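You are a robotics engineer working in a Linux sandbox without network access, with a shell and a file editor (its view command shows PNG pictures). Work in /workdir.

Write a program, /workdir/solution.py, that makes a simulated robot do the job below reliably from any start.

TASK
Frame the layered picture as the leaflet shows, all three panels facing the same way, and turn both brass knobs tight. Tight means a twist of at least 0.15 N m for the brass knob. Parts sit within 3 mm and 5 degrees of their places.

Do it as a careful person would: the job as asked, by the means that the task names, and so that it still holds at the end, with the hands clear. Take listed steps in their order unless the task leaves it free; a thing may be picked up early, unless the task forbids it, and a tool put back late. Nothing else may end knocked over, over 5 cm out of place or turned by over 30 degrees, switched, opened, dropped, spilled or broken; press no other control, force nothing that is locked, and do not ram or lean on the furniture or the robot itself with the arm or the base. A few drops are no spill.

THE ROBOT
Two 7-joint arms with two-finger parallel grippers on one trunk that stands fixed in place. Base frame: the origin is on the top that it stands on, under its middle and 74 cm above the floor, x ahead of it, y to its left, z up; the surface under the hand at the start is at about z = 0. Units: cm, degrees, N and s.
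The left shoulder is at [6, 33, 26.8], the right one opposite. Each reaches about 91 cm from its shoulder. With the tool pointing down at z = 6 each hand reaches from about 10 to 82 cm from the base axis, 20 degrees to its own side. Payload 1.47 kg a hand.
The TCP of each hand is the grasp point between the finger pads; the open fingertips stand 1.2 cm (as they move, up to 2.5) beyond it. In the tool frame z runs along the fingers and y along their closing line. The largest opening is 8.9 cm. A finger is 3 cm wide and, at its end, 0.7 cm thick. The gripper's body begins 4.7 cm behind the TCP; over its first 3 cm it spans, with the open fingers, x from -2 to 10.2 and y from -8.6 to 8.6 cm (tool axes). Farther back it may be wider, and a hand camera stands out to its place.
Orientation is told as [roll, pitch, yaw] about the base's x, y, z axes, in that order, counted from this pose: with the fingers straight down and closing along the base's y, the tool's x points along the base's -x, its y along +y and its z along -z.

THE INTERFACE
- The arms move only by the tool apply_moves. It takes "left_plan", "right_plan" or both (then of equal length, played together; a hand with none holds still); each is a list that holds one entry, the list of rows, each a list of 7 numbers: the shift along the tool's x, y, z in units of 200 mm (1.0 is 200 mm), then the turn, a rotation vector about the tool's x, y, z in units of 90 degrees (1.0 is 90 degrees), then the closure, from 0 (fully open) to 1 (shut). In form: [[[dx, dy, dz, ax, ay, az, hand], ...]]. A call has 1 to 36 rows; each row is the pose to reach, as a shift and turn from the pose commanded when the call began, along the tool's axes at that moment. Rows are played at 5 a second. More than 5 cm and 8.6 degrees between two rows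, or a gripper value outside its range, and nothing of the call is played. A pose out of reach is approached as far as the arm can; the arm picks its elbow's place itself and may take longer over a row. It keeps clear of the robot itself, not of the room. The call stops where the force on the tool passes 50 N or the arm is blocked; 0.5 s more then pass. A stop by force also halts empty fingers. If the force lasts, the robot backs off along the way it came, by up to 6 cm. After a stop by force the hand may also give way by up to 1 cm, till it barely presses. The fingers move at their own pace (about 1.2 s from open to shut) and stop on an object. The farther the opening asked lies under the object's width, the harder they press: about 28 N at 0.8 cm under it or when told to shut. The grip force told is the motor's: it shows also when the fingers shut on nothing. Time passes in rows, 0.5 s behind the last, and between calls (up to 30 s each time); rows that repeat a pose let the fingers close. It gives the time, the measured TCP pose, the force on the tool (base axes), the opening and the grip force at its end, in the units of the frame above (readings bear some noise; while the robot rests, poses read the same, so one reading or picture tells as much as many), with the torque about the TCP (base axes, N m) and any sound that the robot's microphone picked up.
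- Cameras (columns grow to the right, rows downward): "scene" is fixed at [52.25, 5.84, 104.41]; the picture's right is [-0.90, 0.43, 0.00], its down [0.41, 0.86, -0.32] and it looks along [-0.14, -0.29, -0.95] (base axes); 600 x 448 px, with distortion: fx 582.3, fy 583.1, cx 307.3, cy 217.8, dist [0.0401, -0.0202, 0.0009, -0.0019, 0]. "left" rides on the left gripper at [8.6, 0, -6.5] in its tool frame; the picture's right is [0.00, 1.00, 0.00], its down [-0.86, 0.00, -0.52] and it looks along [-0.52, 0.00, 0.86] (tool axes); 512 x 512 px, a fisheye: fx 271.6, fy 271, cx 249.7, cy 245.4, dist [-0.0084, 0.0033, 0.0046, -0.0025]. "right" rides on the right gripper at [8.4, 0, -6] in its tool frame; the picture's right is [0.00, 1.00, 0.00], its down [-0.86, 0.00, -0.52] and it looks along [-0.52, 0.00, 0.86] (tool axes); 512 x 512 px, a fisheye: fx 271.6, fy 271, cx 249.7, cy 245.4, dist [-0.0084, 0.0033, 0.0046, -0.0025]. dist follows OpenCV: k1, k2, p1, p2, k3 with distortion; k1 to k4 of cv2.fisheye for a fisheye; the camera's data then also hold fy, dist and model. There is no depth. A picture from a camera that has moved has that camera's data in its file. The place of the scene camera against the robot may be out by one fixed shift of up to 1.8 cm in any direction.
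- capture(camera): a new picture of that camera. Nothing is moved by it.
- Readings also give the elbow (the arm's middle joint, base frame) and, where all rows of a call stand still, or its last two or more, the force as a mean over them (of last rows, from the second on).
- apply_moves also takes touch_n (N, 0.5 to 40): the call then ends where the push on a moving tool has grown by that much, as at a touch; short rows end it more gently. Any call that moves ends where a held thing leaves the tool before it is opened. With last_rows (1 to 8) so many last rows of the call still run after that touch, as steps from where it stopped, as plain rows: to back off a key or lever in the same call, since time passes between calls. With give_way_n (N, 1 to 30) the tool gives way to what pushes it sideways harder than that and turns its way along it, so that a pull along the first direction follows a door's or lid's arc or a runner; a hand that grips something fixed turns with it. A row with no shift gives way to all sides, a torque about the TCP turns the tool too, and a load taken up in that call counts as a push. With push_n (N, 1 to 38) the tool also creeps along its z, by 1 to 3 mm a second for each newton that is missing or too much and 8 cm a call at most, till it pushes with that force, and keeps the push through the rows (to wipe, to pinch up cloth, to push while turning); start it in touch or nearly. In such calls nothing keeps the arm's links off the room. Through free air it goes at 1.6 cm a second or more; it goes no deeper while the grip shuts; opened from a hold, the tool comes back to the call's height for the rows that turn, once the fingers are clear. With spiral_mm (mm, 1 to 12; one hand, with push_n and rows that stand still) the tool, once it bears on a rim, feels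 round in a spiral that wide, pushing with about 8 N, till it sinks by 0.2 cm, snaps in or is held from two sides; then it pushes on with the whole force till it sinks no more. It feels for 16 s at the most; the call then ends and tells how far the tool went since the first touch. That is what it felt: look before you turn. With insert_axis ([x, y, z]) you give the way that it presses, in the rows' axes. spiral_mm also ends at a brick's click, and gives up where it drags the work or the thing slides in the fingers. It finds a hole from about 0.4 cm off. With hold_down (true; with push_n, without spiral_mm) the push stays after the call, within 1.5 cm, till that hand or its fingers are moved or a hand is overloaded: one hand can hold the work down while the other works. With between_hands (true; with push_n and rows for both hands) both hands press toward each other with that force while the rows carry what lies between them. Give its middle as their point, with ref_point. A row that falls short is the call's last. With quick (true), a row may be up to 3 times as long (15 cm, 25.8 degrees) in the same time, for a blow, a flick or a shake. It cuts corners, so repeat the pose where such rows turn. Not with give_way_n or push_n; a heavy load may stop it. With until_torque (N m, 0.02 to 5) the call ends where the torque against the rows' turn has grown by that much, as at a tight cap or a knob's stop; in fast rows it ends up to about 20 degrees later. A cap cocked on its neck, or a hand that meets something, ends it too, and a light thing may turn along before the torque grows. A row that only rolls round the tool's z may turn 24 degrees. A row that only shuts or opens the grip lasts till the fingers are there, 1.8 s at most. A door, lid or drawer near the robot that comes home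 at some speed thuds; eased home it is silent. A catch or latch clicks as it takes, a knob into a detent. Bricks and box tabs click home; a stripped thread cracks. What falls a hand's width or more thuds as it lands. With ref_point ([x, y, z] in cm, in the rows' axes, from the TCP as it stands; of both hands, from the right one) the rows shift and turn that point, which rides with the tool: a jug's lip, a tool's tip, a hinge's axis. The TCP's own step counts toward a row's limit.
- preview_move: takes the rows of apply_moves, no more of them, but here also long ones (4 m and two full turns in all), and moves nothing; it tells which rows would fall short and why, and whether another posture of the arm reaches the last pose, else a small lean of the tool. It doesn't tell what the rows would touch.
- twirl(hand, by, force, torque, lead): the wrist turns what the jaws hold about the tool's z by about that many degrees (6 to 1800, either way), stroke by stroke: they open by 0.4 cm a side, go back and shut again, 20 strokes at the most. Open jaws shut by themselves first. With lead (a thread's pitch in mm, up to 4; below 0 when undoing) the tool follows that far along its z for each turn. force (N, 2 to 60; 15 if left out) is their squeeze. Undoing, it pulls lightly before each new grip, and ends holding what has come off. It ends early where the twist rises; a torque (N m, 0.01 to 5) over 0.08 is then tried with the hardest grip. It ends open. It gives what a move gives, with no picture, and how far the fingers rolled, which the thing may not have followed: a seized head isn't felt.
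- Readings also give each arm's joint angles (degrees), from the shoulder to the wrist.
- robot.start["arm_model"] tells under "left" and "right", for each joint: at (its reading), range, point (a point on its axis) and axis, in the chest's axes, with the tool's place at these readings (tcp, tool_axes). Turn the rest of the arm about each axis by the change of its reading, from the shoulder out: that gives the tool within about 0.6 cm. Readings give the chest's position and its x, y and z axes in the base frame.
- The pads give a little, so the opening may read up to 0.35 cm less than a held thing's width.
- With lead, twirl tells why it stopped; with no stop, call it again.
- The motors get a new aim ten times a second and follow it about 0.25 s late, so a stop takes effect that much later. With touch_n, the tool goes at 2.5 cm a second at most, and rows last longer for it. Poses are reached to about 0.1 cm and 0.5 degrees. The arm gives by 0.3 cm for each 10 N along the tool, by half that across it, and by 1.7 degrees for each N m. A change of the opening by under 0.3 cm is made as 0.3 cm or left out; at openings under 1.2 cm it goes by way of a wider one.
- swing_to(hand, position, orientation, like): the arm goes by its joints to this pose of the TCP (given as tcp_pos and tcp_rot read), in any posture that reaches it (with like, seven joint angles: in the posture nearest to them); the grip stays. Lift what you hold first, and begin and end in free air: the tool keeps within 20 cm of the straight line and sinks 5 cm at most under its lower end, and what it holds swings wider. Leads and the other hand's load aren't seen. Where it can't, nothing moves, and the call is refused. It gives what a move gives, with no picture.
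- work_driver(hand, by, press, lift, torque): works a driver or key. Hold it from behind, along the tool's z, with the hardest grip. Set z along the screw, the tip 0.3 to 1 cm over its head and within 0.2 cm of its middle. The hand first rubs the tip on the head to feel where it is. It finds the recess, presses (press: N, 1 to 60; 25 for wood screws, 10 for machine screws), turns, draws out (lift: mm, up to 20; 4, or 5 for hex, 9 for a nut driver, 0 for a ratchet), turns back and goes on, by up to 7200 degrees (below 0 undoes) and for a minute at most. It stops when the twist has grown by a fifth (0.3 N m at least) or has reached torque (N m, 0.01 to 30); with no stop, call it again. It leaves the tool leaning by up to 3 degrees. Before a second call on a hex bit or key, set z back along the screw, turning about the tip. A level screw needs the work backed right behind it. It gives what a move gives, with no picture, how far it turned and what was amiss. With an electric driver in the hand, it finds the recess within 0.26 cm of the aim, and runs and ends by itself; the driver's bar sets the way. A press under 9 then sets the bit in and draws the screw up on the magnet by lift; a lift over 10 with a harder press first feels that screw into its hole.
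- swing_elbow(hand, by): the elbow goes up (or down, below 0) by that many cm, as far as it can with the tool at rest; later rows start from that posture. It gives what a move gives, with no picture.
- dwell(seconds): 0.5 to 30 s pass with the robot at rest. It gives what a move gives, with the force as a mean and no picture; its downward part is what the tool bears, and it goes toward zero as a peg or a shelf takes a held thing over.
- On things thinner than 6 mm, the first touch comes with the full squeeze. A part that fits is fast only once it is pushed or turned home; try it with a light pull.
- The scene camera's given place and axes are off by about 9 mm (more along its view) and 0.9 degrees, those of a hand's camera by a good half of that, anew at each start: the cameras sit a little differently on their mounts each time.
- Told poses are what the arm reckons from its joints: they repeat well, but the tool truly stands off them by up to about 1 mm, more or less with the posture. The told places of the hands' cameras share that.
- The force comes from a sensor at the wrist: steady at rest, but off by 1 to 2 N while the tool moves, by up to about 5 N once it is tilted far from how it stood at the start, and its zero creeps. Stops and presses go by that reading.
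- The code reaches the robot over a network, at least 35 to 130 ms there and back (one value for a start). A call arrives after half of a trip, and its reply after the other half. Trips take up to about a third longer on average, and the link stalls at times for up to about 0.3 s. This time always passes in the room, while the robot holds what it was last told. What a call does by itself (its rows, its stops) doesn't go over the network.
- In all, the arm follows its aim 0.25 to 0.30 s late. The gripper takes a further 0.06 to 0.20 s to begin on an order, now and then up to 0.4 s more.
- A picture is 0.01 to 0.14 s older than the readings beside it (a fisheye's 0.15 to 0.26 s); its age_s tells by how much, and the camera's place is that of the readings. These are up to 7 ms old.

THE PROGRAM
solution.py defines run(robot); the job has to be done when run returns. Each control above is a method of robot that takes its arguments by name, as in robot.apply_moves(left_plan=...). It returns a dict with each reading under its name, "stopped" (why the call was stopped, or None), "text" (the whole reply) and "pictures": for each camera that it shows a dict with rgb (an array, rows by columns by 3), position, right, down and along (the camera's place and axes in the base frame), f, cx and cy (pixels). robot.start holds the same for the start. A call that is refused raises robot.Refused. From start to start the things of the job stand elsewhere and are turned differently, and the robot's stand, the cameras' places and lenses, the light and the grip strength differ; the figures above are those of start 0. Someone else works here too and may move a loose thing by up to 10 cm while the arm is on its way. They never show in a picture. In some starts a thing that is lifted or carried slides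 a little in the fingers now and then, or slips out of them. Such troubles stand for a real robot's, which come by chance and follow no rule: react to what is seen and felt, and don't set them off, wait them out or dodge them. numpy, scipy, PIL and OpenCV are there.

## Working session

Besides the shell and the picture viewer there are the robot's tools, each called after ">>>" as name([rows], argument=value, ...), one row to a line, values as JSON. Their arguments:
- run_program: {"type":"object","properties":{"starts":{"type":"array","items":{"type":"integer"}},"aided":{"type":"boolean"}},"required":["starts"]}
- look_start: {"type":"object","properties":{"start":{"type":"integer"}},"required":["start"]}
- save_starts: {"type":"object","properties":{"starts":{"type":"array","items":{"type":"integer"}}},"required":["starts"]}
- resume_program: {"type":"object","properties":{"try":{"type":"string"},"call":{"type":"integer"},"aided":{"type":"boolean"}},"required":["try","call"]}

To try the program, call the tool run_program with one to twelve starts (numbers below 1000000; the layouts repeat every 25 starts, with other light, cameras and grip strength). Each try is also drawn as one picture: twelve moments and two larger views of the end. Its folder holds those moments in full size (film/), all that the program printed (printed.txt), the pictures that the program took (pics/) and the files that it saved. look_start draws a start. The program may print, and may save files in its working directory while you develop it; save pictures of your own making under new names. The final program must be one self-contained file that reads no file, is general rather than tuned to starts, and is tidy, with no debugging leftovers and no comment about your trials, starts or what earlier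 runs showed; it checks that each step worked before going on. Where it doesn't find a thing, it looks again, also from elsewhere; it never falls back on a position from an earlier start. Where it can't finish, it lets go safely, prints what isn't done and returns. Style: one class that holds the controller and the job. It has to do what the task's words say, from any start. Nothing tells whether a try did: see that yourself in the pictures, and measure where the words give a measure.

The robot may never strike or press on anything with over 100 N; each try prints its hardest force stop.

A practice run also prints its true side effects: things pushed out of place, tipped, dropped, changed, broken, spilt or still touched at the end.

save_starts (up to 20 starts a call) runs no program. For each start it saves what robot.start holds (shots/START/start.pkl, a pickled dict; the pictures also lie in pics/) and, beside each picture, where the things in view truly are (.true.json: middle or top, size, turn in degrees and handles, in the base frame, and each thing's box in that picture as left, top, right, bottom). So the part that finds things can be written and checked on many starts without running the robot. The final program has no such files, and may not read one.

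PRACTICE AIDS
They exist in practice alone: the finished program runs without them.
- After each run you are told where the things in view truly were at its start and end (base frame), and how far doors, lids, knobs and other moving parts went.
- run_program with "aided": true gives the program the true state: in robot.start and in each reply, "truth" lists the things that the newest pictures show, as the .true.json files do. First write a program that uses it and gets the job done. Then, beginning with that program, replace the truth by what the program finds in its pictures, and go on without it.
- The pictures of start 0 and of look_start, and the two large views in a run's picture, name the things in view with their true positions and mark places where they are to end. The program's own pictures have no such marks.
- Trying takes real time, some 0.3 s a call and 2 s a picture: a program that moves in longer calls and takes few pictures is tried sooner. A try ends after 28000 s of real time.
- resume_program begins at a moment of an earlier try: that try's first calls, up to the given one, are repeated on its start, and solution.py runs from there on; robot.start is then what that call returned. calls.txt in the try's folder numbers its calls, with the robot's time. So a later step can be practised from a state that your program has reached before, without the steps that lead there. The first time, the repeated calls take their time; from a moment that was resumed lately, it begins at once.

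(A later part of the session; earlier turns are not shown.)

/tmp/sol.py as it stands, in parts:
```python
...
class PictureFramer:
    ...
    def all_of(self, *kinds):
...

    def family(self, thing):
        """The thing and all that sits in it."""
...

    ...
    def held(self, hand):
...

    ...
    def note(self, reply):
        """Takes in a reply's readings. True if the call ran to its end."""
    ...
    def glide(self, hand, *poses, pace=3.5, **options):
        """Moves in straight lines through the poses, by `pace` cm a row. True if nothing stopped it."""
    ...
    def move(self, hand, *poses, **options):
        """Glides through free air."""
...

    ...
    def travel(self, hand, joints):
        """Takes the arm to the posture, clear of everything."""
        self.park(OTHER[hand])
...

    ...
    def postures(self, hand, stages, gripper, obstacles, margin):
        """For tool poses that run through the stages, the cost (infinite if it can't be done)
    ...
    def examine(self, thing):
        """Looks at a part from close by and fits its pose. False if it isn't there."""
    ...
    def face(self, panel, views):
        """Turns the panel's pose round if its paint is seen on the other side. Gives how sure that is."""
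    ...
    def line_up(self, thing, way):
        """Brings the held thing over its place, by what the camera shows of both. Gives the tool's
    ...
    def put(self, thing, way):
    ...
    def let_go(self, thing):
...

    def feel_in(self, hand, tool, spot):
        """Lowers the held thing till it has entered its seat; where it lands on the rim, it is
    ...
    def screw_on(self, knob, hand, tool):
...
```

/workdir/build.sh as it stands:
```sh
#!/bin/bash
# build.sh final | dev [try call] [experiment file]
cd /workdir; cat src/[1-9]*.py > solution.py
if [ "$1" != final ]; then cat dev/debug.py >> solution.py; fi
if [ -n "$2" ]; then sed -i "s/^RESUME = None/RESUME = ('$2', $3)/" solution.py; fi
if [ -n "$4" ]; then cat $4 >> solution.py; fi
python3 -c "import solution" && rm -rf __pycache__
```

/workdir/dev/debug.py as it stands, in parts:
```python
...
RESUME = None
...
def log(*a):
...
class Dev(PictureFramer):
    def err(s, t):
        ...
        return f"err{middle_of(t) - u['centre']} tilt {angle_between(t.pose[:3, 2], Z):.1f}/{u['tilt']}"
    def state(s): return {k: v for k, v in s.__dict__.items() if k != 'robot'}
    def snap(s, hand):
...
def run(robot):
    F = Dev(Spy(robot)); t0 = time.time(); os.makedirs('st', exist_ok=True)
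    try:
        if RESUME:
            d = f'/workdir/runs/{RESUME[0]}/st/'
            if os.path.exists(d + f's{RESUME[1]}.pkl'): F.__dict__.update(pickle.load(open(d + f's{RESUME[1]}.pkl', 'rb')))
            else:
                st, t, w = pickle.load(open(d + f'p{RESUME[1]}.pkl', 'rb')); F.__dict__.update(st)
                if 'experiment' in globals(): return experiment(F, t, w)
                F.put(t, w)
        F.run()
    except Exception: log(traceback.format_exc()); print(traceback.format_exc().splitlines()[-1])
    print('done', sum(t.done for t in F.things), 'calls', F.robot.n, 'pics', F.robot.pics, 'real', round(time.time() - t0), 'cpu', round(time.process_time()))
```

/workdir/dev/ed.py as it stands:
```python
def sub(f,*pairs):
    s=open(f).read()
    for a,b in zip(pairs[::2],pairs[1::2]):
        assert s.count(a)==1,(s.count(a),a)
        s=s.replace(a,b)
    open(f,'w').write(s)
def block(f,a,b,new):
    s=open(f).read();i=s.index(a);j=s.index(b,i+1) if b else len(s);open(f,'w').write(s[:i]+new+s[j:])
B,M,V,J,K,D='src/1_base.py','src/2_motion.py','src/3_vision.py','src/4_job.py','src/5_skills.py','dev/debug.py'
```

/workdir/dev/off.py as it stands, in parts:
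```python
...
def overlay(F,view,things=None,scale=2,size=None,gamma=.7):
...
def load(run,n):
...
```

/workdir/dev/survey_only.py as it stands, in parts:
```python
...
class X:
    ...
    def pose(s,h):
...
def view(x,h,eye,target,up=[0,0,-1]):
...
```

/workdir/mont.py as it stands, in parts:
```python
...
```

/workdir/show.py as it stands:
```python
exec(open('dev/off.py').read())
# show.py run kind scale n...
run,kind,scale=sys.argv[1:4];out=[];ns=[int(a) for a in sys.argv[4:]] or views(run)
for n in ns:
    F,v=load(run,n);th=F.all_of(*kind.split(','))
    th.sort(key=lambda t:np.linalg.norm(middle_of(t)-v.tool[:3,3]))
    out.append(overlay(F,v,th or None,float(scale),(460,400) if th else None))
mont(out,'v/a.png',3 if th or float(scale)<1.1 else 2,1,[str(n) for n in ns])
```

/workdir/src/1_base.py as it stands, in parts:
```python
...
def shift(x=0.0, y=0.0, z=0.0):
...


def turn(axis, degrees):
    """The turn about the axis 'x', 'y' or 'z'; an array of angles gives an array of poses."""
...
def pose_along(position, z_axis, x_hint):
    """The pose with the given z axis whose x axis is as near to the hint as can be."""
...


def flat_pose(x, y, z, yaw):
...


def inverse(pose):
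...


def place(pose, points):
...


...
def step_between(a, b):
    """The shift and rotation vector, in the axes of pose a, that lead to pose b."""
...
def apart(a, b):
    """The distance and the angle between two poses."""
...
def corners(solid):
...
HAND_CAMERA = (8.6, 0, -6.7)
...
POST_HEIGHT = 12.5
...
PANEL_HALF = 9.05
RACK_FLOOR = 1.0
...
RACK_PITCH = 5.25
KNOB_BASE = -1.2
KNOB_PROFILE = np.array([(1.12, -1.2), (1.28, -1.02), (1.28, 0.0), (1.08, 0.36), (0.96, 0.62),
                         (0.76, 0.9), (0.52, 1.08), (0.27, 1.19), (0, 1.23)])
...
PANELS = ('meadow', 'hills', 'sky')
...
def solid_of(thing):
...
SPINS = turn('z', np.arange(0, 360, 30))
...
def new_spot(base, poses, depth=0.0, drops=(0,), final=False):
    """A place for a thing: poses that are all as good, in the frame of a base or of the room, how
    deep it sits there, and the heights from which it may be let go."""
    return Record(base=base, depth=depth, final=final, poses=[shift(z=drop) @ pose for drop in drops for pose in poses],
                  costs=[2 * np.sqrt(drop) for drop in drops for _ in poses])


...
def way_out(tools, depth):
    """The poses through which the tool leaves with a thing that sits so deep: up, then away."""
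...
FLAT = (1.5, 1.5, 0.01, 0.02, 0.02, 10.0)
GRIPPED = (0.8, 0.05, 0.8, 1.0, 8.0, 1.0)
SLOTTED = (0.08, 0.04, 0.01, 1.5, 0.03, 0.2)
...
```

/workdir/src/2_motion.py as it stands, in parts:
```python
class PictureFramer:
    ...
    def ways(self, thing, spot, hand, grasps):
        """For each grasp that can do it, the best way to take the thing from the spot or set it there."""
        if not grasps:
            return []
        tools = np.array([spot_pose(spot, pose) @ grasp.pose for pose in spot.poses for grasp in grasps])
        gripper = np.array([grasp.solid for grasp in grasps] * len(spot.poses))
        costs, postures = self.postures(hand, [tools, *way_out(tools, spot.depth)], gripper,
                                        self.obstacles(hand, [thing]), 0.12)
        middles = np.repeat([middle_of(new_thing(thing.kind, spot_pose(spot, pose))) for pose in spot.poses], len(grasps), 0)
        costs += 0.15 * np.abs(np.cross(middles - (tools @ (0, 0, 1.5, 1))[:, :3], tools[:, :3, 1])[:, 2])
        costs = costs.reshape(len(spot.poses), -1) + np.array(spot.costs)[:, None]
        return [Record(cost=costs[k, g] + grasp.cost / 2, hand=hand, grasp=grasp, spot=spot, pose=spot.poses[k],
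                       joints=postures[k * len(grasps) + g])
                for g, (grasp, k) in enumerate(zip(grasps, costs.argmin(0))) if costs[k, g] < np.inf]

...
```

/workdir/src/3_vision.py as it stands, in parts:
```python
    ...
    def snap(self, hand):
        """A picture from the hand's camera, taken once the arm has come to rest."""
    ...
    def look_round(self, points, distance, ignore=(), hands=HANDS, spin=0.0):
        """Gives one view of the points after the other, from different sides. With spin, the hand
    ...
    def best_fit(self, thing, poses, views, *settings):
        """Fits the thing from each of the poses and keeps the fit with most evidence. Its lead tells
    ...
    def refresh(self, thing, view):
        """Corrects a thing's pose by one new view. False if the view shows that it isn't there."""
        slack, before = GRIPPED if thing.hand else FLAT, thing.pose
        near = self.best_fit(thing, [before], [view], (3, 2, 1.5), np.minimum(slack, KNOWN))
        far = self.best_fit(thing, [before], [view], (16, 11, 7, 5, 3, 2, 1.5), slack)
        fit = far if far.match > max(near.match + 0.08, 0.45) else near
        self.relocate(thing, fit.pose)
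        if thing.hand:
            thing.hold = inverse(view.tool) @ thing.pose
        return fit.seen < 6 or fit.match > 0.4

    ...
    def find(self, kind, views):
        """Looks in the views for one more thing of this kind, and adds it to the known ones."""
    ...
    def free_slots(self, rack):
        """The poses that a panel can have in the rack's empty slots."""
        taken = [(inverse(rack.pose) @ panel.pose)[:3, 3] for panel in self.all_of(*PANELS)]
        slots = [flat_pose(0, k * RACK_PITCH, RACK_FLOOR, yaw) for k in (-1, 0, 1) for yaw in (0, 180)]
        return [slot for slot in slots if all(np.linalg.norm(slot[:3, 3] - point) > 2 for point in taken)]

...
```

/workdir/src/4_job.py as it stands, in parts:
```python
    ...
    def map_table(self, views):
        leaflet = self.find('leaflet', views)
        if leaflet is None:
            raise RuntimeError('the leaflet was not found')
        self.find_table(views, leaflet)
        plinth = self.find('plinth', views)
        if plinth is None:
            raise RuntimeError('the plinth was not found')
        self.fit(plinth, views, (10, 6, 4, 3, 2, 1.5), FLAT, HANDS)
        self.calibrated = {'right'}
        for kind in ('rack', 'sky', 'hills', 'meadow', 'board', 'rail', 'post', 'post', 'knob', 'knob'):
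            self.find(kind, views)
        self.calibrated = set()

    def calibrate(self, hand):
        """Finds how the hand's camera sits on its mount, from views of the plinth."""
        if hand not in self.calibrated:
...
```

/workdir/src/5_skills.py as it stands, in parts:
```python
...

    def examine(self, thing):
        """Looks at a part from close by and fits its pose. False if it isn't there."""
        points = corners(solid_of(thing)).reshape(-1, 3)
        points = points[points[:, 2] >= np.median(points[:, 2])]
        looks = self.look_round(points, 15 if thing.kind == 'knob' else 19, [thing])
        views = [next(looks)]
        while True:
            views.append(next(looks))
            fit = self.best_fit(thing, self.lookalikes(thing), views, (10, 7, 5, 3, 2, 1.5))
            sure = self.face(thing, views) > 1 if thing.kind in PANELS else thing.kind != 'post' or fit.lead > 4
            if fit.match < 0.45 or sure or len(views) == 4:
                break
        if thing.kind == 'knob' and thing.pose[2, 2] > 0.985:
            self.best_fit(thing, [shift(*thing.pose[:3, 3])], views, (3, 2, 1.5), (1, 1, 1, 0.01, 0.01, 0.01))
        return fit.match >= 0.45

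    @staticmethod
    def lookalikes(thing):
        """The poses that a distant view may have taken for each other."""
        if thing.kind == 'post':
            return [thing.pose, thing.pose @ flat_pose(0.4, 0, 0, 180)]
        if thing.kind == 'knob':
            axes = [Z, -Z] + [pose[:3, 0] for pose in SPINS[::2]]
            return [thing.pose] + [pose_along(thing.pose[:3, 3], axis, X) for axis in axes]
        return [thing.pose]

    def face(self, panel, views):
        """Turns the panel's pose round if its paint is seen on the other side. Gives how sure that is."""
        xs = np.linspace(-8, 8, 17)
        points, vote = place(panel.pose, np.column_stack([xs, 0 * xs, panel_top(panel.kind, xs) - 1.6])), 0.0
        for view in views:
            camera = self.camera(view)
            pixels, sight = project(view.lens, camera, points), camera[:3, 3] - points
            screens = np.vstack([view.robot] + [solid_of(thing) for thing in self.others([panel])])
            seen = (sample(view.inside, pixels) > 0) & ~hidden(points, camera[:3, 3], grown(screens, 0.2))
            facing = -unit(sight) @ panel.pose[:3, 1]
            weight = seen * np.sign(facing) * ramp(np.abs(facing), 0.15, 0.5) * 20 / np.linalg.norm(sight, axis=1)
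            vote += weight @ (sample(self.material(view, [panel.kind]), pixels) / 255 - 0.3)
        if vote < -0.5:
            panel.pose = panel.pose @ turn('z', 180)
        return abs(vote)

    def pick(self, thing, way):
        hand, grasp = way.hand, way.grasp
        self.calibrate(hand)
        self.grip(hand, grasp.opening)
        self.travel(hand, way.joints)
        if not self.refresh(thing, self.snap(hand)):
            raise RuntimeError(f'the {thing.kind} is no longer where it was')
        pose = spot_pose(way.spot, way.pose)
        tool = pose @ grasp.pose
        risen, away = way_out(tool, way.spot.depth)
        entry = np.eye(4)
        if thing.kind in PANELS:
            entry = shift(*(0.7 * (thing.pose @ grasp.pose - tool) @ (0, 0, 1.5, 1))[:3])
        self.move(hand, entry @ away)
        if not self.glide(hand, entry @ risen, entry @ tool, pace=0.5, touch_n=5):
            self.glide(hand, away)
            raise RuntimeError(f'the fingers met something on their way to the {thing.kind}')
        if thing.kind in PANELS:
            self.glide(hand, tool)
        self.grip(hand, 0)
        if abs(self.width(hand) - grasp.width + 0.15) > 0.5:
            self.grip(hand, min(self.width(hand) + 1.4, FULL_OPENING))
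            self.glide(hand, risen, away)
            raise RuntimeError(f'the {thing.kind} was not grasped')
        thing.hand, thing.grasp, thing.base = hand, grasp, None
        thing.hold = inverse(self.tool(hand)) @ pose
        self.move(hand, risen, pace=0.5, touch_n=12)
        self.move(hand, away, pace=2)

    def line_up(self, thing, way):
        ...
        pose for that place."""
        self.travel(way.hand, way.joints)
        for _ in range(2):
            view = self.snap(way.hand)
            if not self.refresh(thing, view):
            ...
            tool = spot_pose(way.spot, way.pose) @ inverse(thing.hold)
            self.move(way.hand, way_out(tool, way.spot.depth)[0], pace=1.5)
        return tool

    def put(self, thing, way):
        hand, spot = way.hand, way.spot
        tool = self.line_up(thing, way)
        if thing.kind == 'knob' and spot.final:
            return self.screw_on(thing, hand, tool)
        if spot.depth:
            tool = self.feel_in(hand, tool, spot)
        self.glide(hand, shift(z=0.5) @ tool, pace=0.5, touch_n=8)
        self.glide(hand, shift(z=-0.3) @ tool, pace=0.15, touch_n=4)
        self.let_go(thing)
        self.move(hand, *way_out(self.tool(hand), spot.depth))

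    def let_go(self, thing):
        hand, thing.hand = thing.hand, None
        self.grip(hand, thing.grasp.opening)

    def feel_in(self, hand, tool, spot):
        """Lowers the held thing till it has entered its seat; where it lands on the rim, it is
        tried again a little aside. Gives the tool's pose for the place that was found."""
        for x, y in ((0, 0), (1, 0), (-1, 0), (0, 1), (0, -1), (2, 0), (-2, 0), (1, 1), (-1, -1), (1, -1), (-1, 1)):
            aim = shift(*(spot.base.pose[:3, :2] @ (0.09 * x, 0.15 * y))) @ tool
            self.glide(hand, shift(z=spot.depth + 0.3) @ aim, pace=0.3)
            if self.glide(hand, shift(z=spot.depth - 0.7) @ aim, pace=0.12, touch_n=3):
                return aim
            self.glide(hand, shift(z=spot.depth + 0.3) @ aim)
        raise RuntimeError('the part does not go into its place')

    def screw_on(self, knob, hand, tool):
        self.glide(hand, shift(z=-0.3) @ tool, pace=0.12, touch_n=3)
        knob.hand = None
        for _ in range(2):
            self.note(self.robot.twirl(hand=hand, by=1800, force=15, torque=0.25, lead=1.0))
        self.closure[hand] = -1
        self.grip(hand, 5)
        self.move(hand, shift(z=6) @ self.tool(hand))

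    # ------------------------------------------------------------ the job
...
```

View /workdir/start0/pics/000_scene.png

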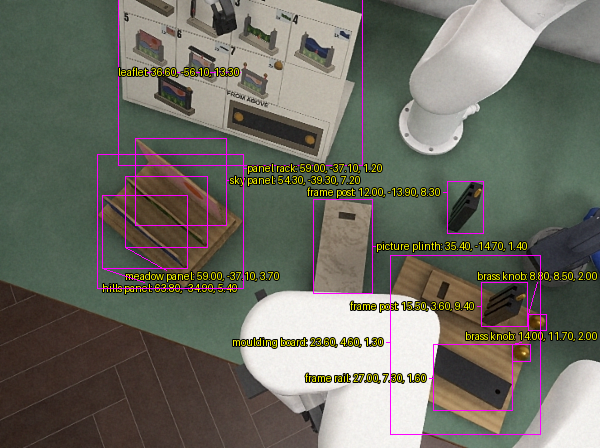

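```bash
cd /workdir && python3 - <<'E'
exec(open('/workdir/dev/ed.py').read())
block(K,"    def examine(self, thing):","    def face(self",'''    def examine(self, thing):
        """Looks at a part from close by and fits its pose. False if it isn't there."""
        points = corners(solid_of(thing)).reshape(-1, 3)
        points = points[points[:, 2] >= np.median(points[:, 2])]
        looks = self.look_round(points, 15 if thing.kind == 'knob' else 19, [thing])
        views = [next(looks)]
        while True:
            views.append(next(looks))
            if thing.base:
                self.fit(thing.base, views, slack=FLAT)
            if thing.base and thing.base.kind == 'rack':
                fit = [self.fit_in_rack(panel, views) for panel in self.family(thing.base)[1:] + [thing]][-1]
            elif thing.base:
                fit = self.best_fit(thing, self.lookalikes(thing), views, (5, 3, 2, 1.5))
            else:
                fit = self.best_fit(thing, self.lookalikes(thing), views, (10, 7, 5, 3, 2, 1.5))
            sure = self.face(thing, views) > 1 if thing.kind in PANELS else thing.kind != 'post' or fit.lead > 4
            if fit.match < 0.45 or sure or len(views) == 4:
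                break
        if thing.kind == 'knob' and thing.pose[2, 2] > 0.985:
            self.best_fit(thing, [shift(*thing.pose[:3, 3])], views, (3, 2, 1.5), (1, 1, 1, 0.01, 0.01, 0.01))
        return fit.match >= 0.45

    def fit_in_rack(self, panel, views):
        """Fits a panel that stands in a slot, where it can only lean a little."""
        self.face(panel, views)
        slot = min(panel.base.pose @ SLOTS, key=lambda pose: sum(apart(pose, panel.pose)))
        return self.best_fit(panel, slot @ turn('x', np.array([0, -3, 3])), views, (4, 3, 2, 1.5), SLOTTED)

    @staticmethod
    def lookalikes(thing):
        """The poses that a distant view may have taken for each other."""
        if thing.kind == 'post':
            return [thing.pose, thing.pose @ flat_pose(0.4, 0, 0, 180)]
        if thing.kind == 'knob':
            axes = [Z, -Z] + [pose[:3, 0] for pose in SPINS[::2]]
            return [thing.pose] + [pose_along(thing.pose[:3, 3], axis, X) for axis in axes]
        return [thing.pose]

''')
sub(B,"KNOB_BASE = -1.2\n","SLOTS = np.array([flat_pose(0, k * RACK_PITCH, RACK_FLOOR, yaw) for k in (-1, 0, 1) for yaw in (0, 180)])\nKNOB_BASE = -1.2\n")
sub(V,"""        slots = [flat_pose(0, k * RACK_PITCH, RACK_FLOOR, yaw) for k in (-1, 0, 1) for yaw in (0, 180)]
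        return [slot for slot in slots if""","        return [slot for slot in SLOTS if")
sub(J,"""            self.find(kind, views)
        self.calibrated = set()""","""            self.find(kind, views)
        for panel in self.all_of(*PANELS):
            panel.base, = self.all_of('rack')
            self.face(panel, views)
        self.calibrated = set()""")
sub(K,"if not self.refresh(thing, self.snap(hand)):\n            raise RuntimeError(f'the {thing.kind} is no longer","if not self.refresh(thing.base or thing, self.snap(hand)):\n            raise RuntimeError(f'the {thing.kind} is no longer")
block(K,"    def put(self, thing, way):","    def let_go(",'''    def put(self, thing, way):
        hand, spot = way.hand, way.spot
        self.travel(hand, way.joints)
        if thing.kind in PANELS and spot.final:
            tool = self.thread_in(thing, way)
        else:
            tool = self.line_up(thing, way)
            if thing.kind == 'knob' and spot.final:
                return self.screw_on(thing, hand, tool)
            if spot.depth:
                tool = self.feel_in(hand, tool, spot)
        self.glide(hand, shift(z=0.5) @ tool, pace=0.5, touch_n=8)
        self.glide(hand, shift(z=-0.3) @ tool, pace=0.15, touch_n=4)
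        self.let_go(thing)
        thing.pose, thing.base = shift(z=-way.drop) @ thing.pose, spot.base
        self.move(hand, *way_out(tool, spot.depth - way.drop))

    def thread_in(self, panel, way):
        """Enters a panel into its grooves corner first: the lower corner goes in with room to spare
        and nudges its post outward, which makes room for the other. Gives the tool's pose for the
        panel's place."""
        hand = way.hand
        for near, far in ((0, 0), (0, 0), (1, 1), (-1, -1), (0, 1), (0, -1), (1, 0), (-1, 0)):
            place_pose = self.line_up(panel, way) @ panel.hold
            side = np.sign(place(inverse(panel.hold), HAND_CAMERA)[0])
            place_pose = place_pose @ flat_pose(0, 0.08 * (near + far), 0, 0.5 * side * (near - far))
            corner = shift(z=POST_HEIGHT - way.drop) @ place_pose @ shift(side * PANEL_HALF)
            path = [corner @ shift(side * x, 0, z) @ turn('y', side * tilt) @ shift(-side * PANEL_HALF) @ inverse(panel.hold)
                    for x, z, tilt in ((-0.25, 0.3, 4), (-0.25, -0.7, 4), (0.25, -0.7, 3.5), (0.25, -0.7, 0), (0, -1, 0))]
            self.move(hand, path[0], pace=1)
            if self.glide(hand, *path[1:], pace=0.12, touch_n=2.5):
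                return place_pose @ inverse(panel.hold)
            self.move(hand, shift(z=2) @ self.tool(hand), pace=0.5)
        raise RuntimeError(f'the {panel.kind} does not go into its grooves')

''')
sub(K,'''        self.travel(way.hand, way.joints)
        for _ in range(2):''','''        for _ in range(2):''',"self.move(way.hand, way_out(tool, way.spot.depth)[0], pace=1.5)","self.move(way.hand, way_out(tool, way.spot.depth - way.drop)[0], pace=1.5)")
sub(B,'''    return Record(base=base, depth=depth, final=final, poses=[shift(z=drop) @ pose for drop in drops for pose in poses],
                  costs=[2 * np.sqrt(drop) for drop in drops for _ in poses])''','''    return Record(base=base, depth=depth, final=final, poses=[shift(z=drop) @ pose for drop in drops for pose in poses],
                  drops=np.repeat(drops, len(poses)), costs=2 * np.sqrt(np.repeat(drops, len(poses))))''')
sub(M,"joints=postures[k * len(grasps) + g])","drop=spot.drops[k], joints=postures[k * len(grasps) + g])")
sub(D,"            else:\n                st, t, w","            if RESUME[0].startswith('009') and F.things:\n                for p in F.all_of(*PANELS): p.base, = F.all_of('rack')\n            if not F.things:\n                st, t, w")
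E
ls /tmp/F*.pkl; time python3 tp.py 1 4 16 2>&1 | tail
```

```text
/tmp/F1.pkl
/tmp/F13.pkl
/tmp/F14.pkl
/tmp/F16.pkl
/tmp/F18.pkl
/tmp/F2.pkl
/tmp/F20.pkl
/tmp/F23.pkl
/tmp/F24.pkl
/tmp/F4.pkl
/tmp/F6.pkl
/tmp/F9.pkl
1: po[r 3.1/46d 1.0/45d] po[l 2.8/58d 1.5/30d] me[r 3.1/7d 1.7/0d] hi[r 1.0/9d 1.0/10d] sk[r 0.4/10d 0.3/10d] ra[r 0.6/1d 0.2/0d] kn[r 0.4/2d 0.7/0d] kn[r 0.7/4d 0.7/0d] 15s
4: po[r 1.9/15d 2.1/15d][r 1.6/30d 0.9/60d] po[r 1.3/43d 1.9/45d] me[r 5.7/11d 2.4/10d] hi[r 5.1/21d 1.8/20d] sk[r 1.1/10d 0.4/10d] ra[r 0.5/10d 0.2/0d] kn[r 0.5/2d 0.7/0d] kn[r 1.1/4d 0.9/0d][r 0.7/0d 0.8/0d] 45s
16: po[r 0.1/0d 0.1/0d] po[r 0.3/30d 0.4/30d] me[r 5.7/11d 1.8/10d] hi[r 5.7/11d 2.7/10d] sk[r 1.1/10d 0.4/10d] ra[r 0.5/2d 0.2/0d] kn[r 0.5/5d 0.7/0d] kn[r 1.0/29d 1.4/30d][r 0.7/0d 0.7/0d] 38s
real	1m38.890s
user	1m35.191s
sys	0m3.755s
```

```bash
cd /workdir && ./build.sh dev 009_start7 144
```

```text
(no output)
```

>>> resume_program(try="009_start7", call=144, aided=true)

```text
start 7: the program ran to its end; ended at 238 s after 23 calls; force stops 0; side effects: pic meadow is still touched; picture: runs/013_start7/film.png
truly, at the start (base frame, cm): picture plinth middle [39.8, -24.7, 1.4], turned 10.0 degrees; frame post middle [16.6, 16.2, 1.8], turned 82.0 degrees; frame post middle [8.9, -9.0, 8.3], turned 165.0 degrees; frame rail middle [32.7, 4.9, 1.6], turned 122.0 degrees; meadow panel middle [63.3, -43.2, 3.7], turned 104.0 degrees; hills panel middle [68.4, -42.0, 5.4], turned 104.0 degrees; sky panel middle [58.3, -44.5, 7.2], turned 104.0 degrees; brass knob middle [24.3, -1.5, 2.0], turned 76.0 degrees; brass knob middle [25.6, 5.4, 2.0], turned 27.0 degrees; leaflet middle [35.6, -57.6, 13.3], turned 135.0 degrees; moulding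 board middle [22.9, 5.4, 1.3], turned 122.0 degrees
truly, at the end (base frame, cm): picture plinth middle [39.8, -24.6, 1.4], turned 11.0 degrees; frame post middle [49.1, -22.9, 9.6], turned 11.0 degrees; frame post middle [30.4, -26.4, 9.6], turned -169.0 degrees; frame rail middle [32.7, 4.9, 1.6], turned 122.0 degrees; meadow panel middle [40.1, -26.1, 22.3], turned 10.0 degrees; hills panel middle [68.7, -41.7, 5.4], turned 103.0 degrees; sky panel middle [58.4, -44.2, 7.2], turned 104.0 degrees; brass knob middle [24.3, -1.5, 2.0], turned 76.0 degrees; brass knob middle [25.6, 5.4, 2.0], turned 27.0 degrees; leaflet middle [35.6, -57.6, 13.3], turned 135.0 degrees; panel rack middle [63.4, -43.0, 1.2], turned 103.0 degrees; moulding board middle [22.9, 5.4, 1.3], turned 122.0 degrees
RuntimeError: the meadow is not in the fingers as it was
done 2 calls 167 pics 4 real 51 cpu 4
```

```bash
cd /workdir; cat runs/013_start7/log.txt; python3 show.py 013 meadow 1.6 167 && ls runs/013_start7/st runs/013_start7/pics
```

```text
#144 INSTALL meadow t206
   #145 t208 swing r  p[ 49.74 -40.71  15.51] F[0.5 0.  0.8] w6.03  
   #148 t210 swing r  p[ 55.78 -56.81  21.36] F[0.1 0.5 0.4] w6.03  
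   #149 t212 apply r  p[ 55.76 -56.74  11.22] F[0.  0.5 0.4] w6.03  
 #151 examine meadow True m0.68 lead0.2 [ 63.32 -43.27   3.47] err[ 0.02 -0.07 -0.23] tilt 0.6/0
 #151 pick meadow right cost3.0 lean12 [-10.  30.   8.  93. -18.  63. -98.] grasp [ 2.5  -0.    5.85] [-0.17  0.   -0.98]
   #152 t217 apply r  p[ 55.75 -56.71  11.22] F[-0.1  0.8  0.6] w1.27  
   #153 t219 apply r  p[ 55.77 -56.65  21.26] F[0.2 1.  0.8] w1.27  
   #154 t220 swing r  p[ 63.54 -40.59  17.94] F[0.5 0.3 0.4] w1.27  
   #155 t221 apply r  p[ 63.45 -40.73  12.91] F[0.2 0.1 0.5] w1.27  
  #157 refresh rack True m0.65 seen269 [ 0.08  0.01 -0.01  0.   -0.   -0.14] err[ 0.04 -0.01  0.01] tilt 0.0/0
   #158 t224 apply r  p[ 63.12 -40.65  13.  ] F[0.7 0.2 0.5] w1.27  
   #159 t227 apply r {'touch_n': 5} p[ 63.01 -40.74   6.77] F[ 0.4 -0.1  0.6] w1.27  
   #160 t228 apply r  p[ 63.45 -40.49   6.76] F[0.2 0.1 0.2] w1.27  
   #161 t229 apply r  p[ 63.38 -40.56   6.75] F[-1.6 -0.7  0.3] w0.41  
   #162 t231 apply r {'touch_n': 12} p[ 63.63 -40.64   9.1 ] F[ 0.3 -0.5  0. ] w0.41  
   #163 t232 apply r  p[ 63.42 -40.44  12.8 ] F[0.3 0.7 0.4] w0.41  
 #163 put meadow final=True cost2.1 lean10 [ 37. -13. -24. 123.  -4.  79.   5.]
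   #164 t234 apply r  p[ 63.41 -40.61  22.8 ] F[0.3 0.  0.2] w0.41  
   #165 t237 swing r  p[ 42.43 -25.62  25.86] F[0.4 0.3 0. ] w0.41  
  #167 refresh meadow False m0.39 seen54 [-0.    0.02  0.01  0.04 -0.03 -0.34] err[-0.16 -0.02  0.24] tilt 0.3/9
Traceback (most recent call last):
  File "solution.py", line 1574, in run
    F.run()
    ~~~~~^^
  File "solution.py", line 1499, in run
    self.install(kind)
    ~~~~~~~~~~~~^^^^^^
  File "solution.py", line 1561, in install
    log(f"#{s.robot.n} INSTALL {kind} t{s.reading['time_s']:.0f}"); return super().install(kind)
                                                                           ~~~~~~~~~~~~~~~^^^^^^
  File "solution.py", line 1493, in install
    self.put(thing, transfer.put)
    ~~~~~~~~^^^^^^^^^^^^^^^^^^^^^
  File "solution.py", line 1556, in put
    log(f' #{s.robot.n} put {t.kind} final={w.spot.final} cost{w.cost:.1f} lean{angle_between((spot_pose(w.spot, w.pose) @ w.grasp.pose)[:3, 2], -Z):.0f}', w.joints.round()); return super().put(t, w)
                                                                                                                                                                                      ~~~~~~~~~~~^^^^^^
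  File "solution.py", line 1416, in put
    tool = self.thread_in(thing, way)
  File "solution.py", line 1435, in thread_in
    place_pose = self.line_up(panel, way) @ panel.hold
                 ~~~~~~~~~~~~^^^^^^^^^^^^
  File "solution.py", line 1405, in line_up
    raise RuntimeError(f'the {thing.kind} is not in the fingers as it was')
RuntimeError: the meadow is not in the fingers as it was

runs/013_start7/pics:
172_right.json
172_right.png
175_right.json
175_right.png
179_right.json
179_right.png
186_right.json
186_right.png
197_right.json
197_right.png

runs/013_start7/st:
p163.pkl
s144.pkl
v147.pkl
v151.pkl
v157.pkl
v167.pkl
```

```bash
cd /workdir && python3 show.py 013 all 1.5 157 167
```

```text
(no output)
```

View /workdir/v/a.png

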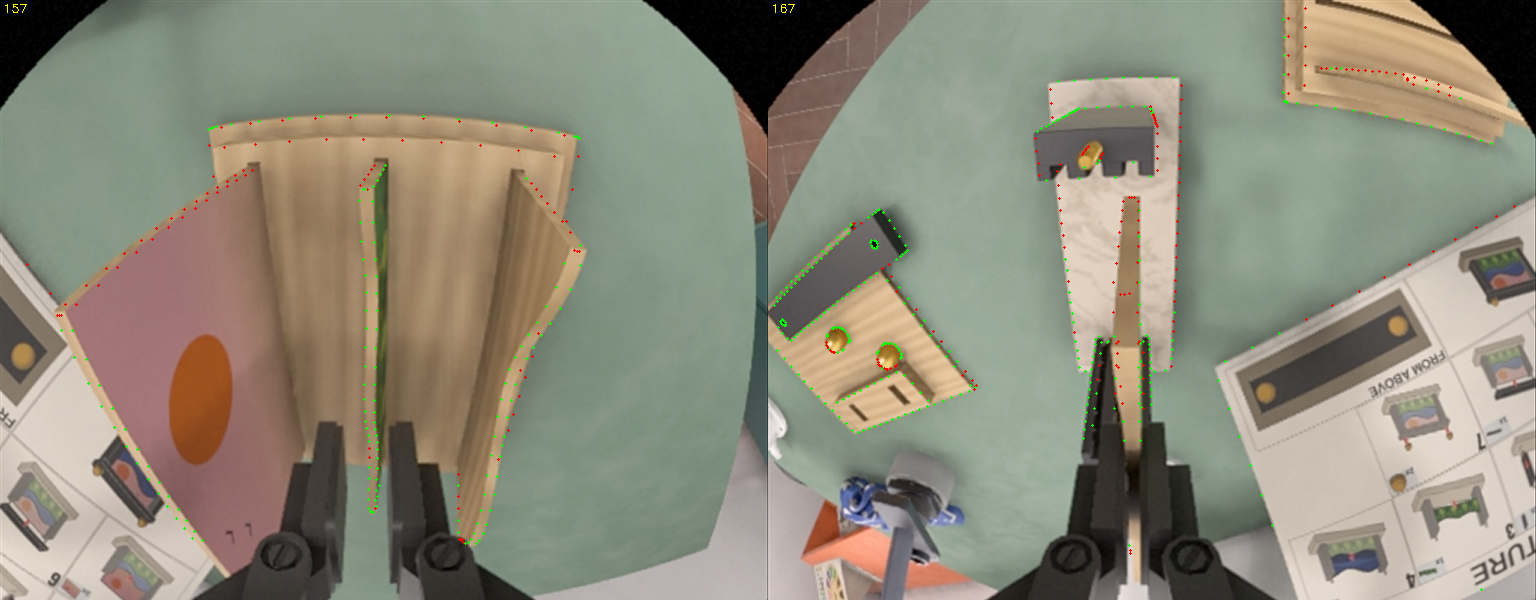

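```bash
cd /workdir && cat > t3.py <<'E'
exec(open('dev/off.py').read())
for run,n in [('013',167)]+[('012',n) for n in views('012')[3:]]:
    F,v=load(run,n)
    if not F.held('right'): continue
    t,=F.held('right');b=t.pose;pivot=v.tool@shift(z=1.5);t0=time.time();out=[]
    for a in range(-16,17,4):
      for drop in (0,.6,1.2):
        t.pose=shift(z=-drop)@pivot@turn('y',a)@inverse(pivot)@b
        f=F.fit(t,[v],(10,6,4,3,2,1.5),GRIPPED)
        out.append((round(f.evidence,1),round(f.match,2),a,drop,step_between(pivot,t.pose@inverse(b)@pivot),place(t.pose,(0,0,2.7)),f.pose))
    out.sort(key=lambda o:-o[0]);print(run,n,time.time()-t0)
    for o in out[:8]: print(*o[:-1])
    if n==167 and run=='013':
        t.pose=out[0][-1];cv2.imwrite('v/a.png',overlay(F,v,[t],4,(400,1100)))
E
python3 t3.py
```

```text
013 167 0.37192606925964355
12.4 0.58 16 1.2 [ 0.54 -0.01  0.28  0.13 15.22  0.5 ] [ 40.91 -25.93  21.87]
11.3 0.56 8 0 [-0.06 -0.01 -0.01  0.1   8.71  0.43] [ 40.15 -26.07  22.48]
10.8 0.55 12 0 [ 0.16 -0.01  0.08  0.1  11.08  0.48] [ 40.43 -26.02  22.27]
10.5 0.55 12 0.6 [ 0.17 -0.01  0.08  0.09 11.16  0.49] [ 40.44 -26.02  22.26]
8.7 0.56 12 1.2 [ 0.63 -0.   -0.17  0.19 11.31  0.47] [ 40.93 -25.93  22.42]
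7.7 0.49 8 0.6 [ 0.3  -0.   -0.38  0.11  7.34  0.43] [ 40.52 -26.01  22.82]
7.6 0.49 8 1.2 [ 0.29 -0.   -0.33  0.11  7.5   0.43] [ 40.51 -26.01  22.77]
6.8 0.47 4 0 [ 0.1   0.   -0.51  0.1   4.67  0.35] [ 40.26 -26.07  23.09]
012 172 0.2603328227996826
12.7 0.6 0 0.6 [-0.45 -0.04  0.02  0.52  3.99  0.42] [ 39.74 -26.18  22.62]
12.1 0.59 -4 0.6 [-0.44 -0.03 -0.15  0.45  2.18  0.35] [ 39.67 -26.2   22.79]
11.9 0.56 16 1.2 [-0.45 -0.06  0.64  0.48  9.49  0.54] [ 40.05 -26.11  22.04]
11.6 0.57 0 0 [-0.34 -0.03 -0.28  0.47  1.61  0.34] [ 39.72 -26.2   22.93]
11.5 0.58 -4 0 [-0.4  -0.02 -0.53  0.51 -0.    0.32] [ 39.56 -26.23  23.16]
11.4 0.58 -12 0 [-0.38 -0.02 -0.65  0.58 -1.36  0.32] [ 39.51 -26.24  23.28]
11.3 0.57 -12 0.6 [-0.4  -0.03 -0.44  0.46 -0.58  0.3 ] [ 39.55 -26.23  23.08]
11.3 0.58 -8 0 [-0.4  -0.02 -0.58  0.55 -0.52  0.33] [ 39.54 -26.23  23.21]
012 175 0.28475022315979004
10.8 0.56 0 0.6 [-0.42  0.01 -0.33  0.12  0.74  0.14] [ 39.51 -26.05  18.97]
10.5 0.56 -8 1.2 [-0.4   0.   -0.22  0.06 -0.14  0.09] [ 39.51 -26.05  18.85]
10.5 0.55 -4 0.6 [-0.41  0.01 -0.37  0.15  0.12  0.12] [ 39.49 -26.06  19.01]
10.5 0.56 -4 1.2 [-0.42  0.   -0.19  0.06  0.71  0.13] [ 39.53 -26.05  18.83]
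10.3 0.55 -8 0 [-0.4   0.01 -0.5   0.22 -0.46  0.11] [ 39.46 -26.07  19.13]
10.2 0.55 -16 0 [-0.32  0.02 -0.74  0.13 -3.8  -0.02] [ 39.37 -26.1   19.38]
10.2 0.55 -12 0 [-0.37  0.02 -0.62  0.22 -1.93  0.06] [ 39.41 -26.08  19.26]
10.2 0.55 -8 0.6 [-0.4   0.01 -0.37  0.19 -0.03  0.14] [ 39.49 -26.06  19.01]
```

View /workdir/v/a.png

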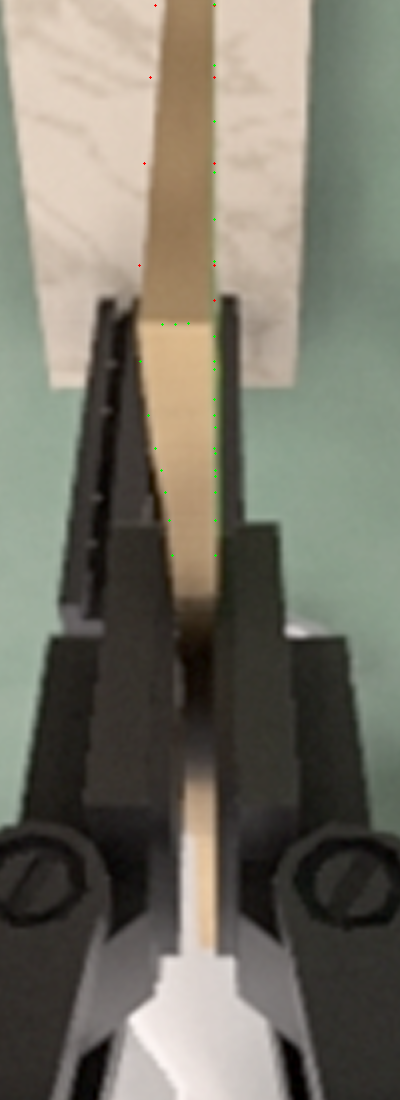

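```bash
cd /workdir && python3 - <<'E'
exec(open('/workdir/dev/ed.py').read())
sub(D,"    def state(s):","""    def note(s, r):
        ok = super().note(r)
        for t in s.things:
            if t.hand and s.robot.truth: log('         held', s.err(t))
        return ok
    def state(s):""")
sub(V,"""        far = self.best_fit(thing, [before], [view], (16, 11, 7, 5, 3, 2, 1.5), slack)
""","""        pads = view.tool @ shift(z=1.5)
        starts = pads @ turn('y', np.arange(-16, 17, 4)) @ inverse(pads) @ before if thing.hand else [before]
        far = self.best_fit(thing, starts, [view], (16, 11, 7, 5, 3, 2, 1.5), slack)
""")
sub(B,"GRIPPED = (0.8, 0.05, 0.8,","GRIPPED = (0.4, 0.05, 0.1,")
E
./build.sh dev 009_start7 144
```

```text
(no output)
```

>>> resume_program(try="009_start7", call=144, aided=true)

```text
start 7: the program ran to its end; ended at 264 s after 39 calls; force stops 0; side effects: none; picture: runs/014_start7/film.png
truly, at the start (base frame, cm): picture plinth middle [39.8, -24.7, 1.4], turned 10.0 degrees; frame post middle [16.6, 16.2, 1.8], turned 82.0 degrees; frame post middle [8.9, -9.0, 8.3], turned 165.0 degrees; frame rail middle [32.7, 4.9, 1.6], turned 122.0 degrees; meadow panel middle [63.3, -43.2, 3.7], turned 104.0 degrees; hills panel middle [68.4, -42.0, 5.4], turned 104.0 degrees; sky panel middle [58.3, -44.5, 7.2], turned 104.0 degrees; brass knob middle [24.3, -1.5, 2.0], turned 76.0 degrees; brass knob middle [25.6, 5.4, 2.0], turned 27.0 degrees; leaflet middle [35.6, -57.6, 13.3], turned 135.0 degrees; moulding board middle [22.9, 5.4, 1.3], turned 122.0 degrees
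truly, at the end (base frame, cm): picture plinth middle [39.8, -24.6, 1.4], turned 11.0 degrees; frame post middle [49.2, -22.9, 9.6], turned 11.0 degrees; frame post middle [30.2, -26.4, 9.6], turned -169.0 degrees; frame rail middle [32.7, 4.9, 1.6], turned 122.0 degrees; meadow panel middle [39.9, -26.1, 9.2], turned 11.0 degrees; hills panel middle [68.4, -41.7, 5.4], turned 103.0 degrees; sky panel middle [58.3, -44.2, 7.2], turned 103.0 degrees; brass knob middle [24.3, -1.5, 2.0], turned 76.0 degrees; brass knob middle [25.6, 5.4, 2.0], turned 27.0 degrees; leaflet middle [35.6, -57.6, 13.3], turned 135.0 degrees; panel rack middle [63.3, -42.9, 1.2], turned 103.0 degrees
RuntimeError: the meadow is not there
done 2 calls 183 pics 7 real 108 cpu 5
```

```bash
cd /workdir && grep -v "^  File\|^    [~a-z]" runs/014_start7/log.txt | cut -c1-200 | sed -n '10,90p'
```

```text
   #155 t221 apply r  p[ 63.44 -40.57  12.89] F[0.4 0.2 0.2] w1.27  
  #157 refresh rack True m0.63 seen267 [ 0.07  0.01 -0.03 -0.    0.02 -0.18] err[ 0.02  0.03 -0.01] tilt 0.0/0
   #158 t223 apply r  p[ 63.14 -40.69  12.94] F[0.4 0.1 0. ] w1.27  
   #159 t226 apply r {'touch_n': 5} p[ 63.01 -40.68   6.74] F[ 0.3 -0.2  0.5] w1.27  
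   #160 t227 apply r  p[ 63.41 -40.52   6.84] F[0.4 0.2 0.5] w1.27  
   #161 t229 apply r  p[ 63.37 -40.54   6.83] F[-1.9 -0.5  0.6] w0.41  
   #162 t230 apply r {'touch_n': 12} p[ 63.54 -40.5    8.88] F[ 0.6 -1.1 -2.8] w0.41  
         held err[-0.03 -0.06 -0.03] tilt 7.9/9
   #163 t232 apply r  p[ 63.53 -40.53  12.92] F[0.1 0.2 0. ] w0.41  
         held err[ 0.06 -0.09  0.11] tilt 8.2/11
 #163 put meadow final=True cost2.1 lean10 [ 37. -13. -24. 123.  -4.  79.   5.]
   #164 t233 apply r  p[ 63.5  -40.58  22.91] F[0.6 0.  0.2] w0.41  
         held err[ 0.03 -0.03  0.09] tilt 8.2/11
   #165 t236 swing r  p[ 42.44 -25.64  25.84] F[ 0.2 -0.1  0.2] w0.41  
         held err[-0.13 -0.07  0.1 ] tilt 0.4/8
         held err[-0.21 -0.08  0.11] tilt 0.4/8
  #167 refresh meadow True m0.65 seen37 [  1.59   0.04  -0.51  -0.   -13.71  -0.56] err[ 0.78  0.14 -0.47] tilt 14.0/8
  #167 refresh plinth True m0.83 seen91 [-0.    0.09 -0.    0.01  0.    0.11] err[-0.1  -0.02  0.01] tilt 0.0/0
   #168 t239 apply r  p[ 42.24 -25.5   22.  ] F[ 0.3 -0.4  0. ] w0.41  
         held err[ 0.65  0.18 -0.63] tilt 0.2/6
         held err[ 0.64  0.1  -0.72] tilt 0.1/6
  #170 refresh meadow True m0.56 seen37 [-0.02  0.01  0.    0.11  0.08 -0.06] err[ 0.62  0.1  -0.71] tilt 0.1/6
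  #170 refresh plinth True m0.79 seen104 [ 0.02  0.   -0.01  0.02  0.    0.  ] err[-0.08 -0.02  0.  ] tilt 0.0/0
   #171 t241 apply r  p[ 42.43 -25.52  21.99] F[ 0.3 -0.2  0. ] w0.41  
         held err[ 0.62  0.16 -0.64] tilt 0.2/6
   #172 t242 apply r  p[ 42.51 -25.44  22.03] F[-0.1 -0.4  0. ] w0.41  
         held err[ 0.58  0.1  -0.73] tilt 4.0/10
   #173 t249 apply r {'touch_n': 2.5} p[ 42.37 -25.41  20.32] F[ 0.3 -0.5  0. ] w0.41  
         held err[ 0.66  0.17 -0.71] tilt 0.2/6
   #174 t254 apply r {'touch_n': 8} p[ 42.46 -25.49  11.34] F[ 1.1 -0.2  1.5] w0.41  STOP stopped in row 21 (right hand): touch
         held err[ 0.66  0.11 -2.09] tilt 0.3/33
   #175 t255 apply r {'touch_n': 4} p[ 42.47 -25.48  11.33] F[0.9 0.  0.9] w0.41  STOP stopped in row 3 (right hand): touch
         held err[ 0.67  0.12 -2.11] tilt 0.3/33
   #176 t256 apply r  p[ 42.37 -25.49  11.33] F[ 0.2 -0.3  0.3] w1.27  
   #177 t258 apply r  p[ 42.35 -25.49  26.02] F[ 0.1 -0.4  0.3] w1.27  
   #178 t260 swing r  p[ 34.72 -28.56  24.87] F[ 0.3 -0.4  0.2] w1.27  
   #181 t262 swing r  p[ 42.07 -33.3   18.38] F[ 0.2 -0.4  0.4] w1.27  
 #183 examine meadow False m0.18 lead0.0 [ 40.45 -25.94   7.71] err[ 0.55  0.16 -1.49] tilt 1.7/26
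Traceback (most recent call last):
RuntimeError: the meadow is not there
```

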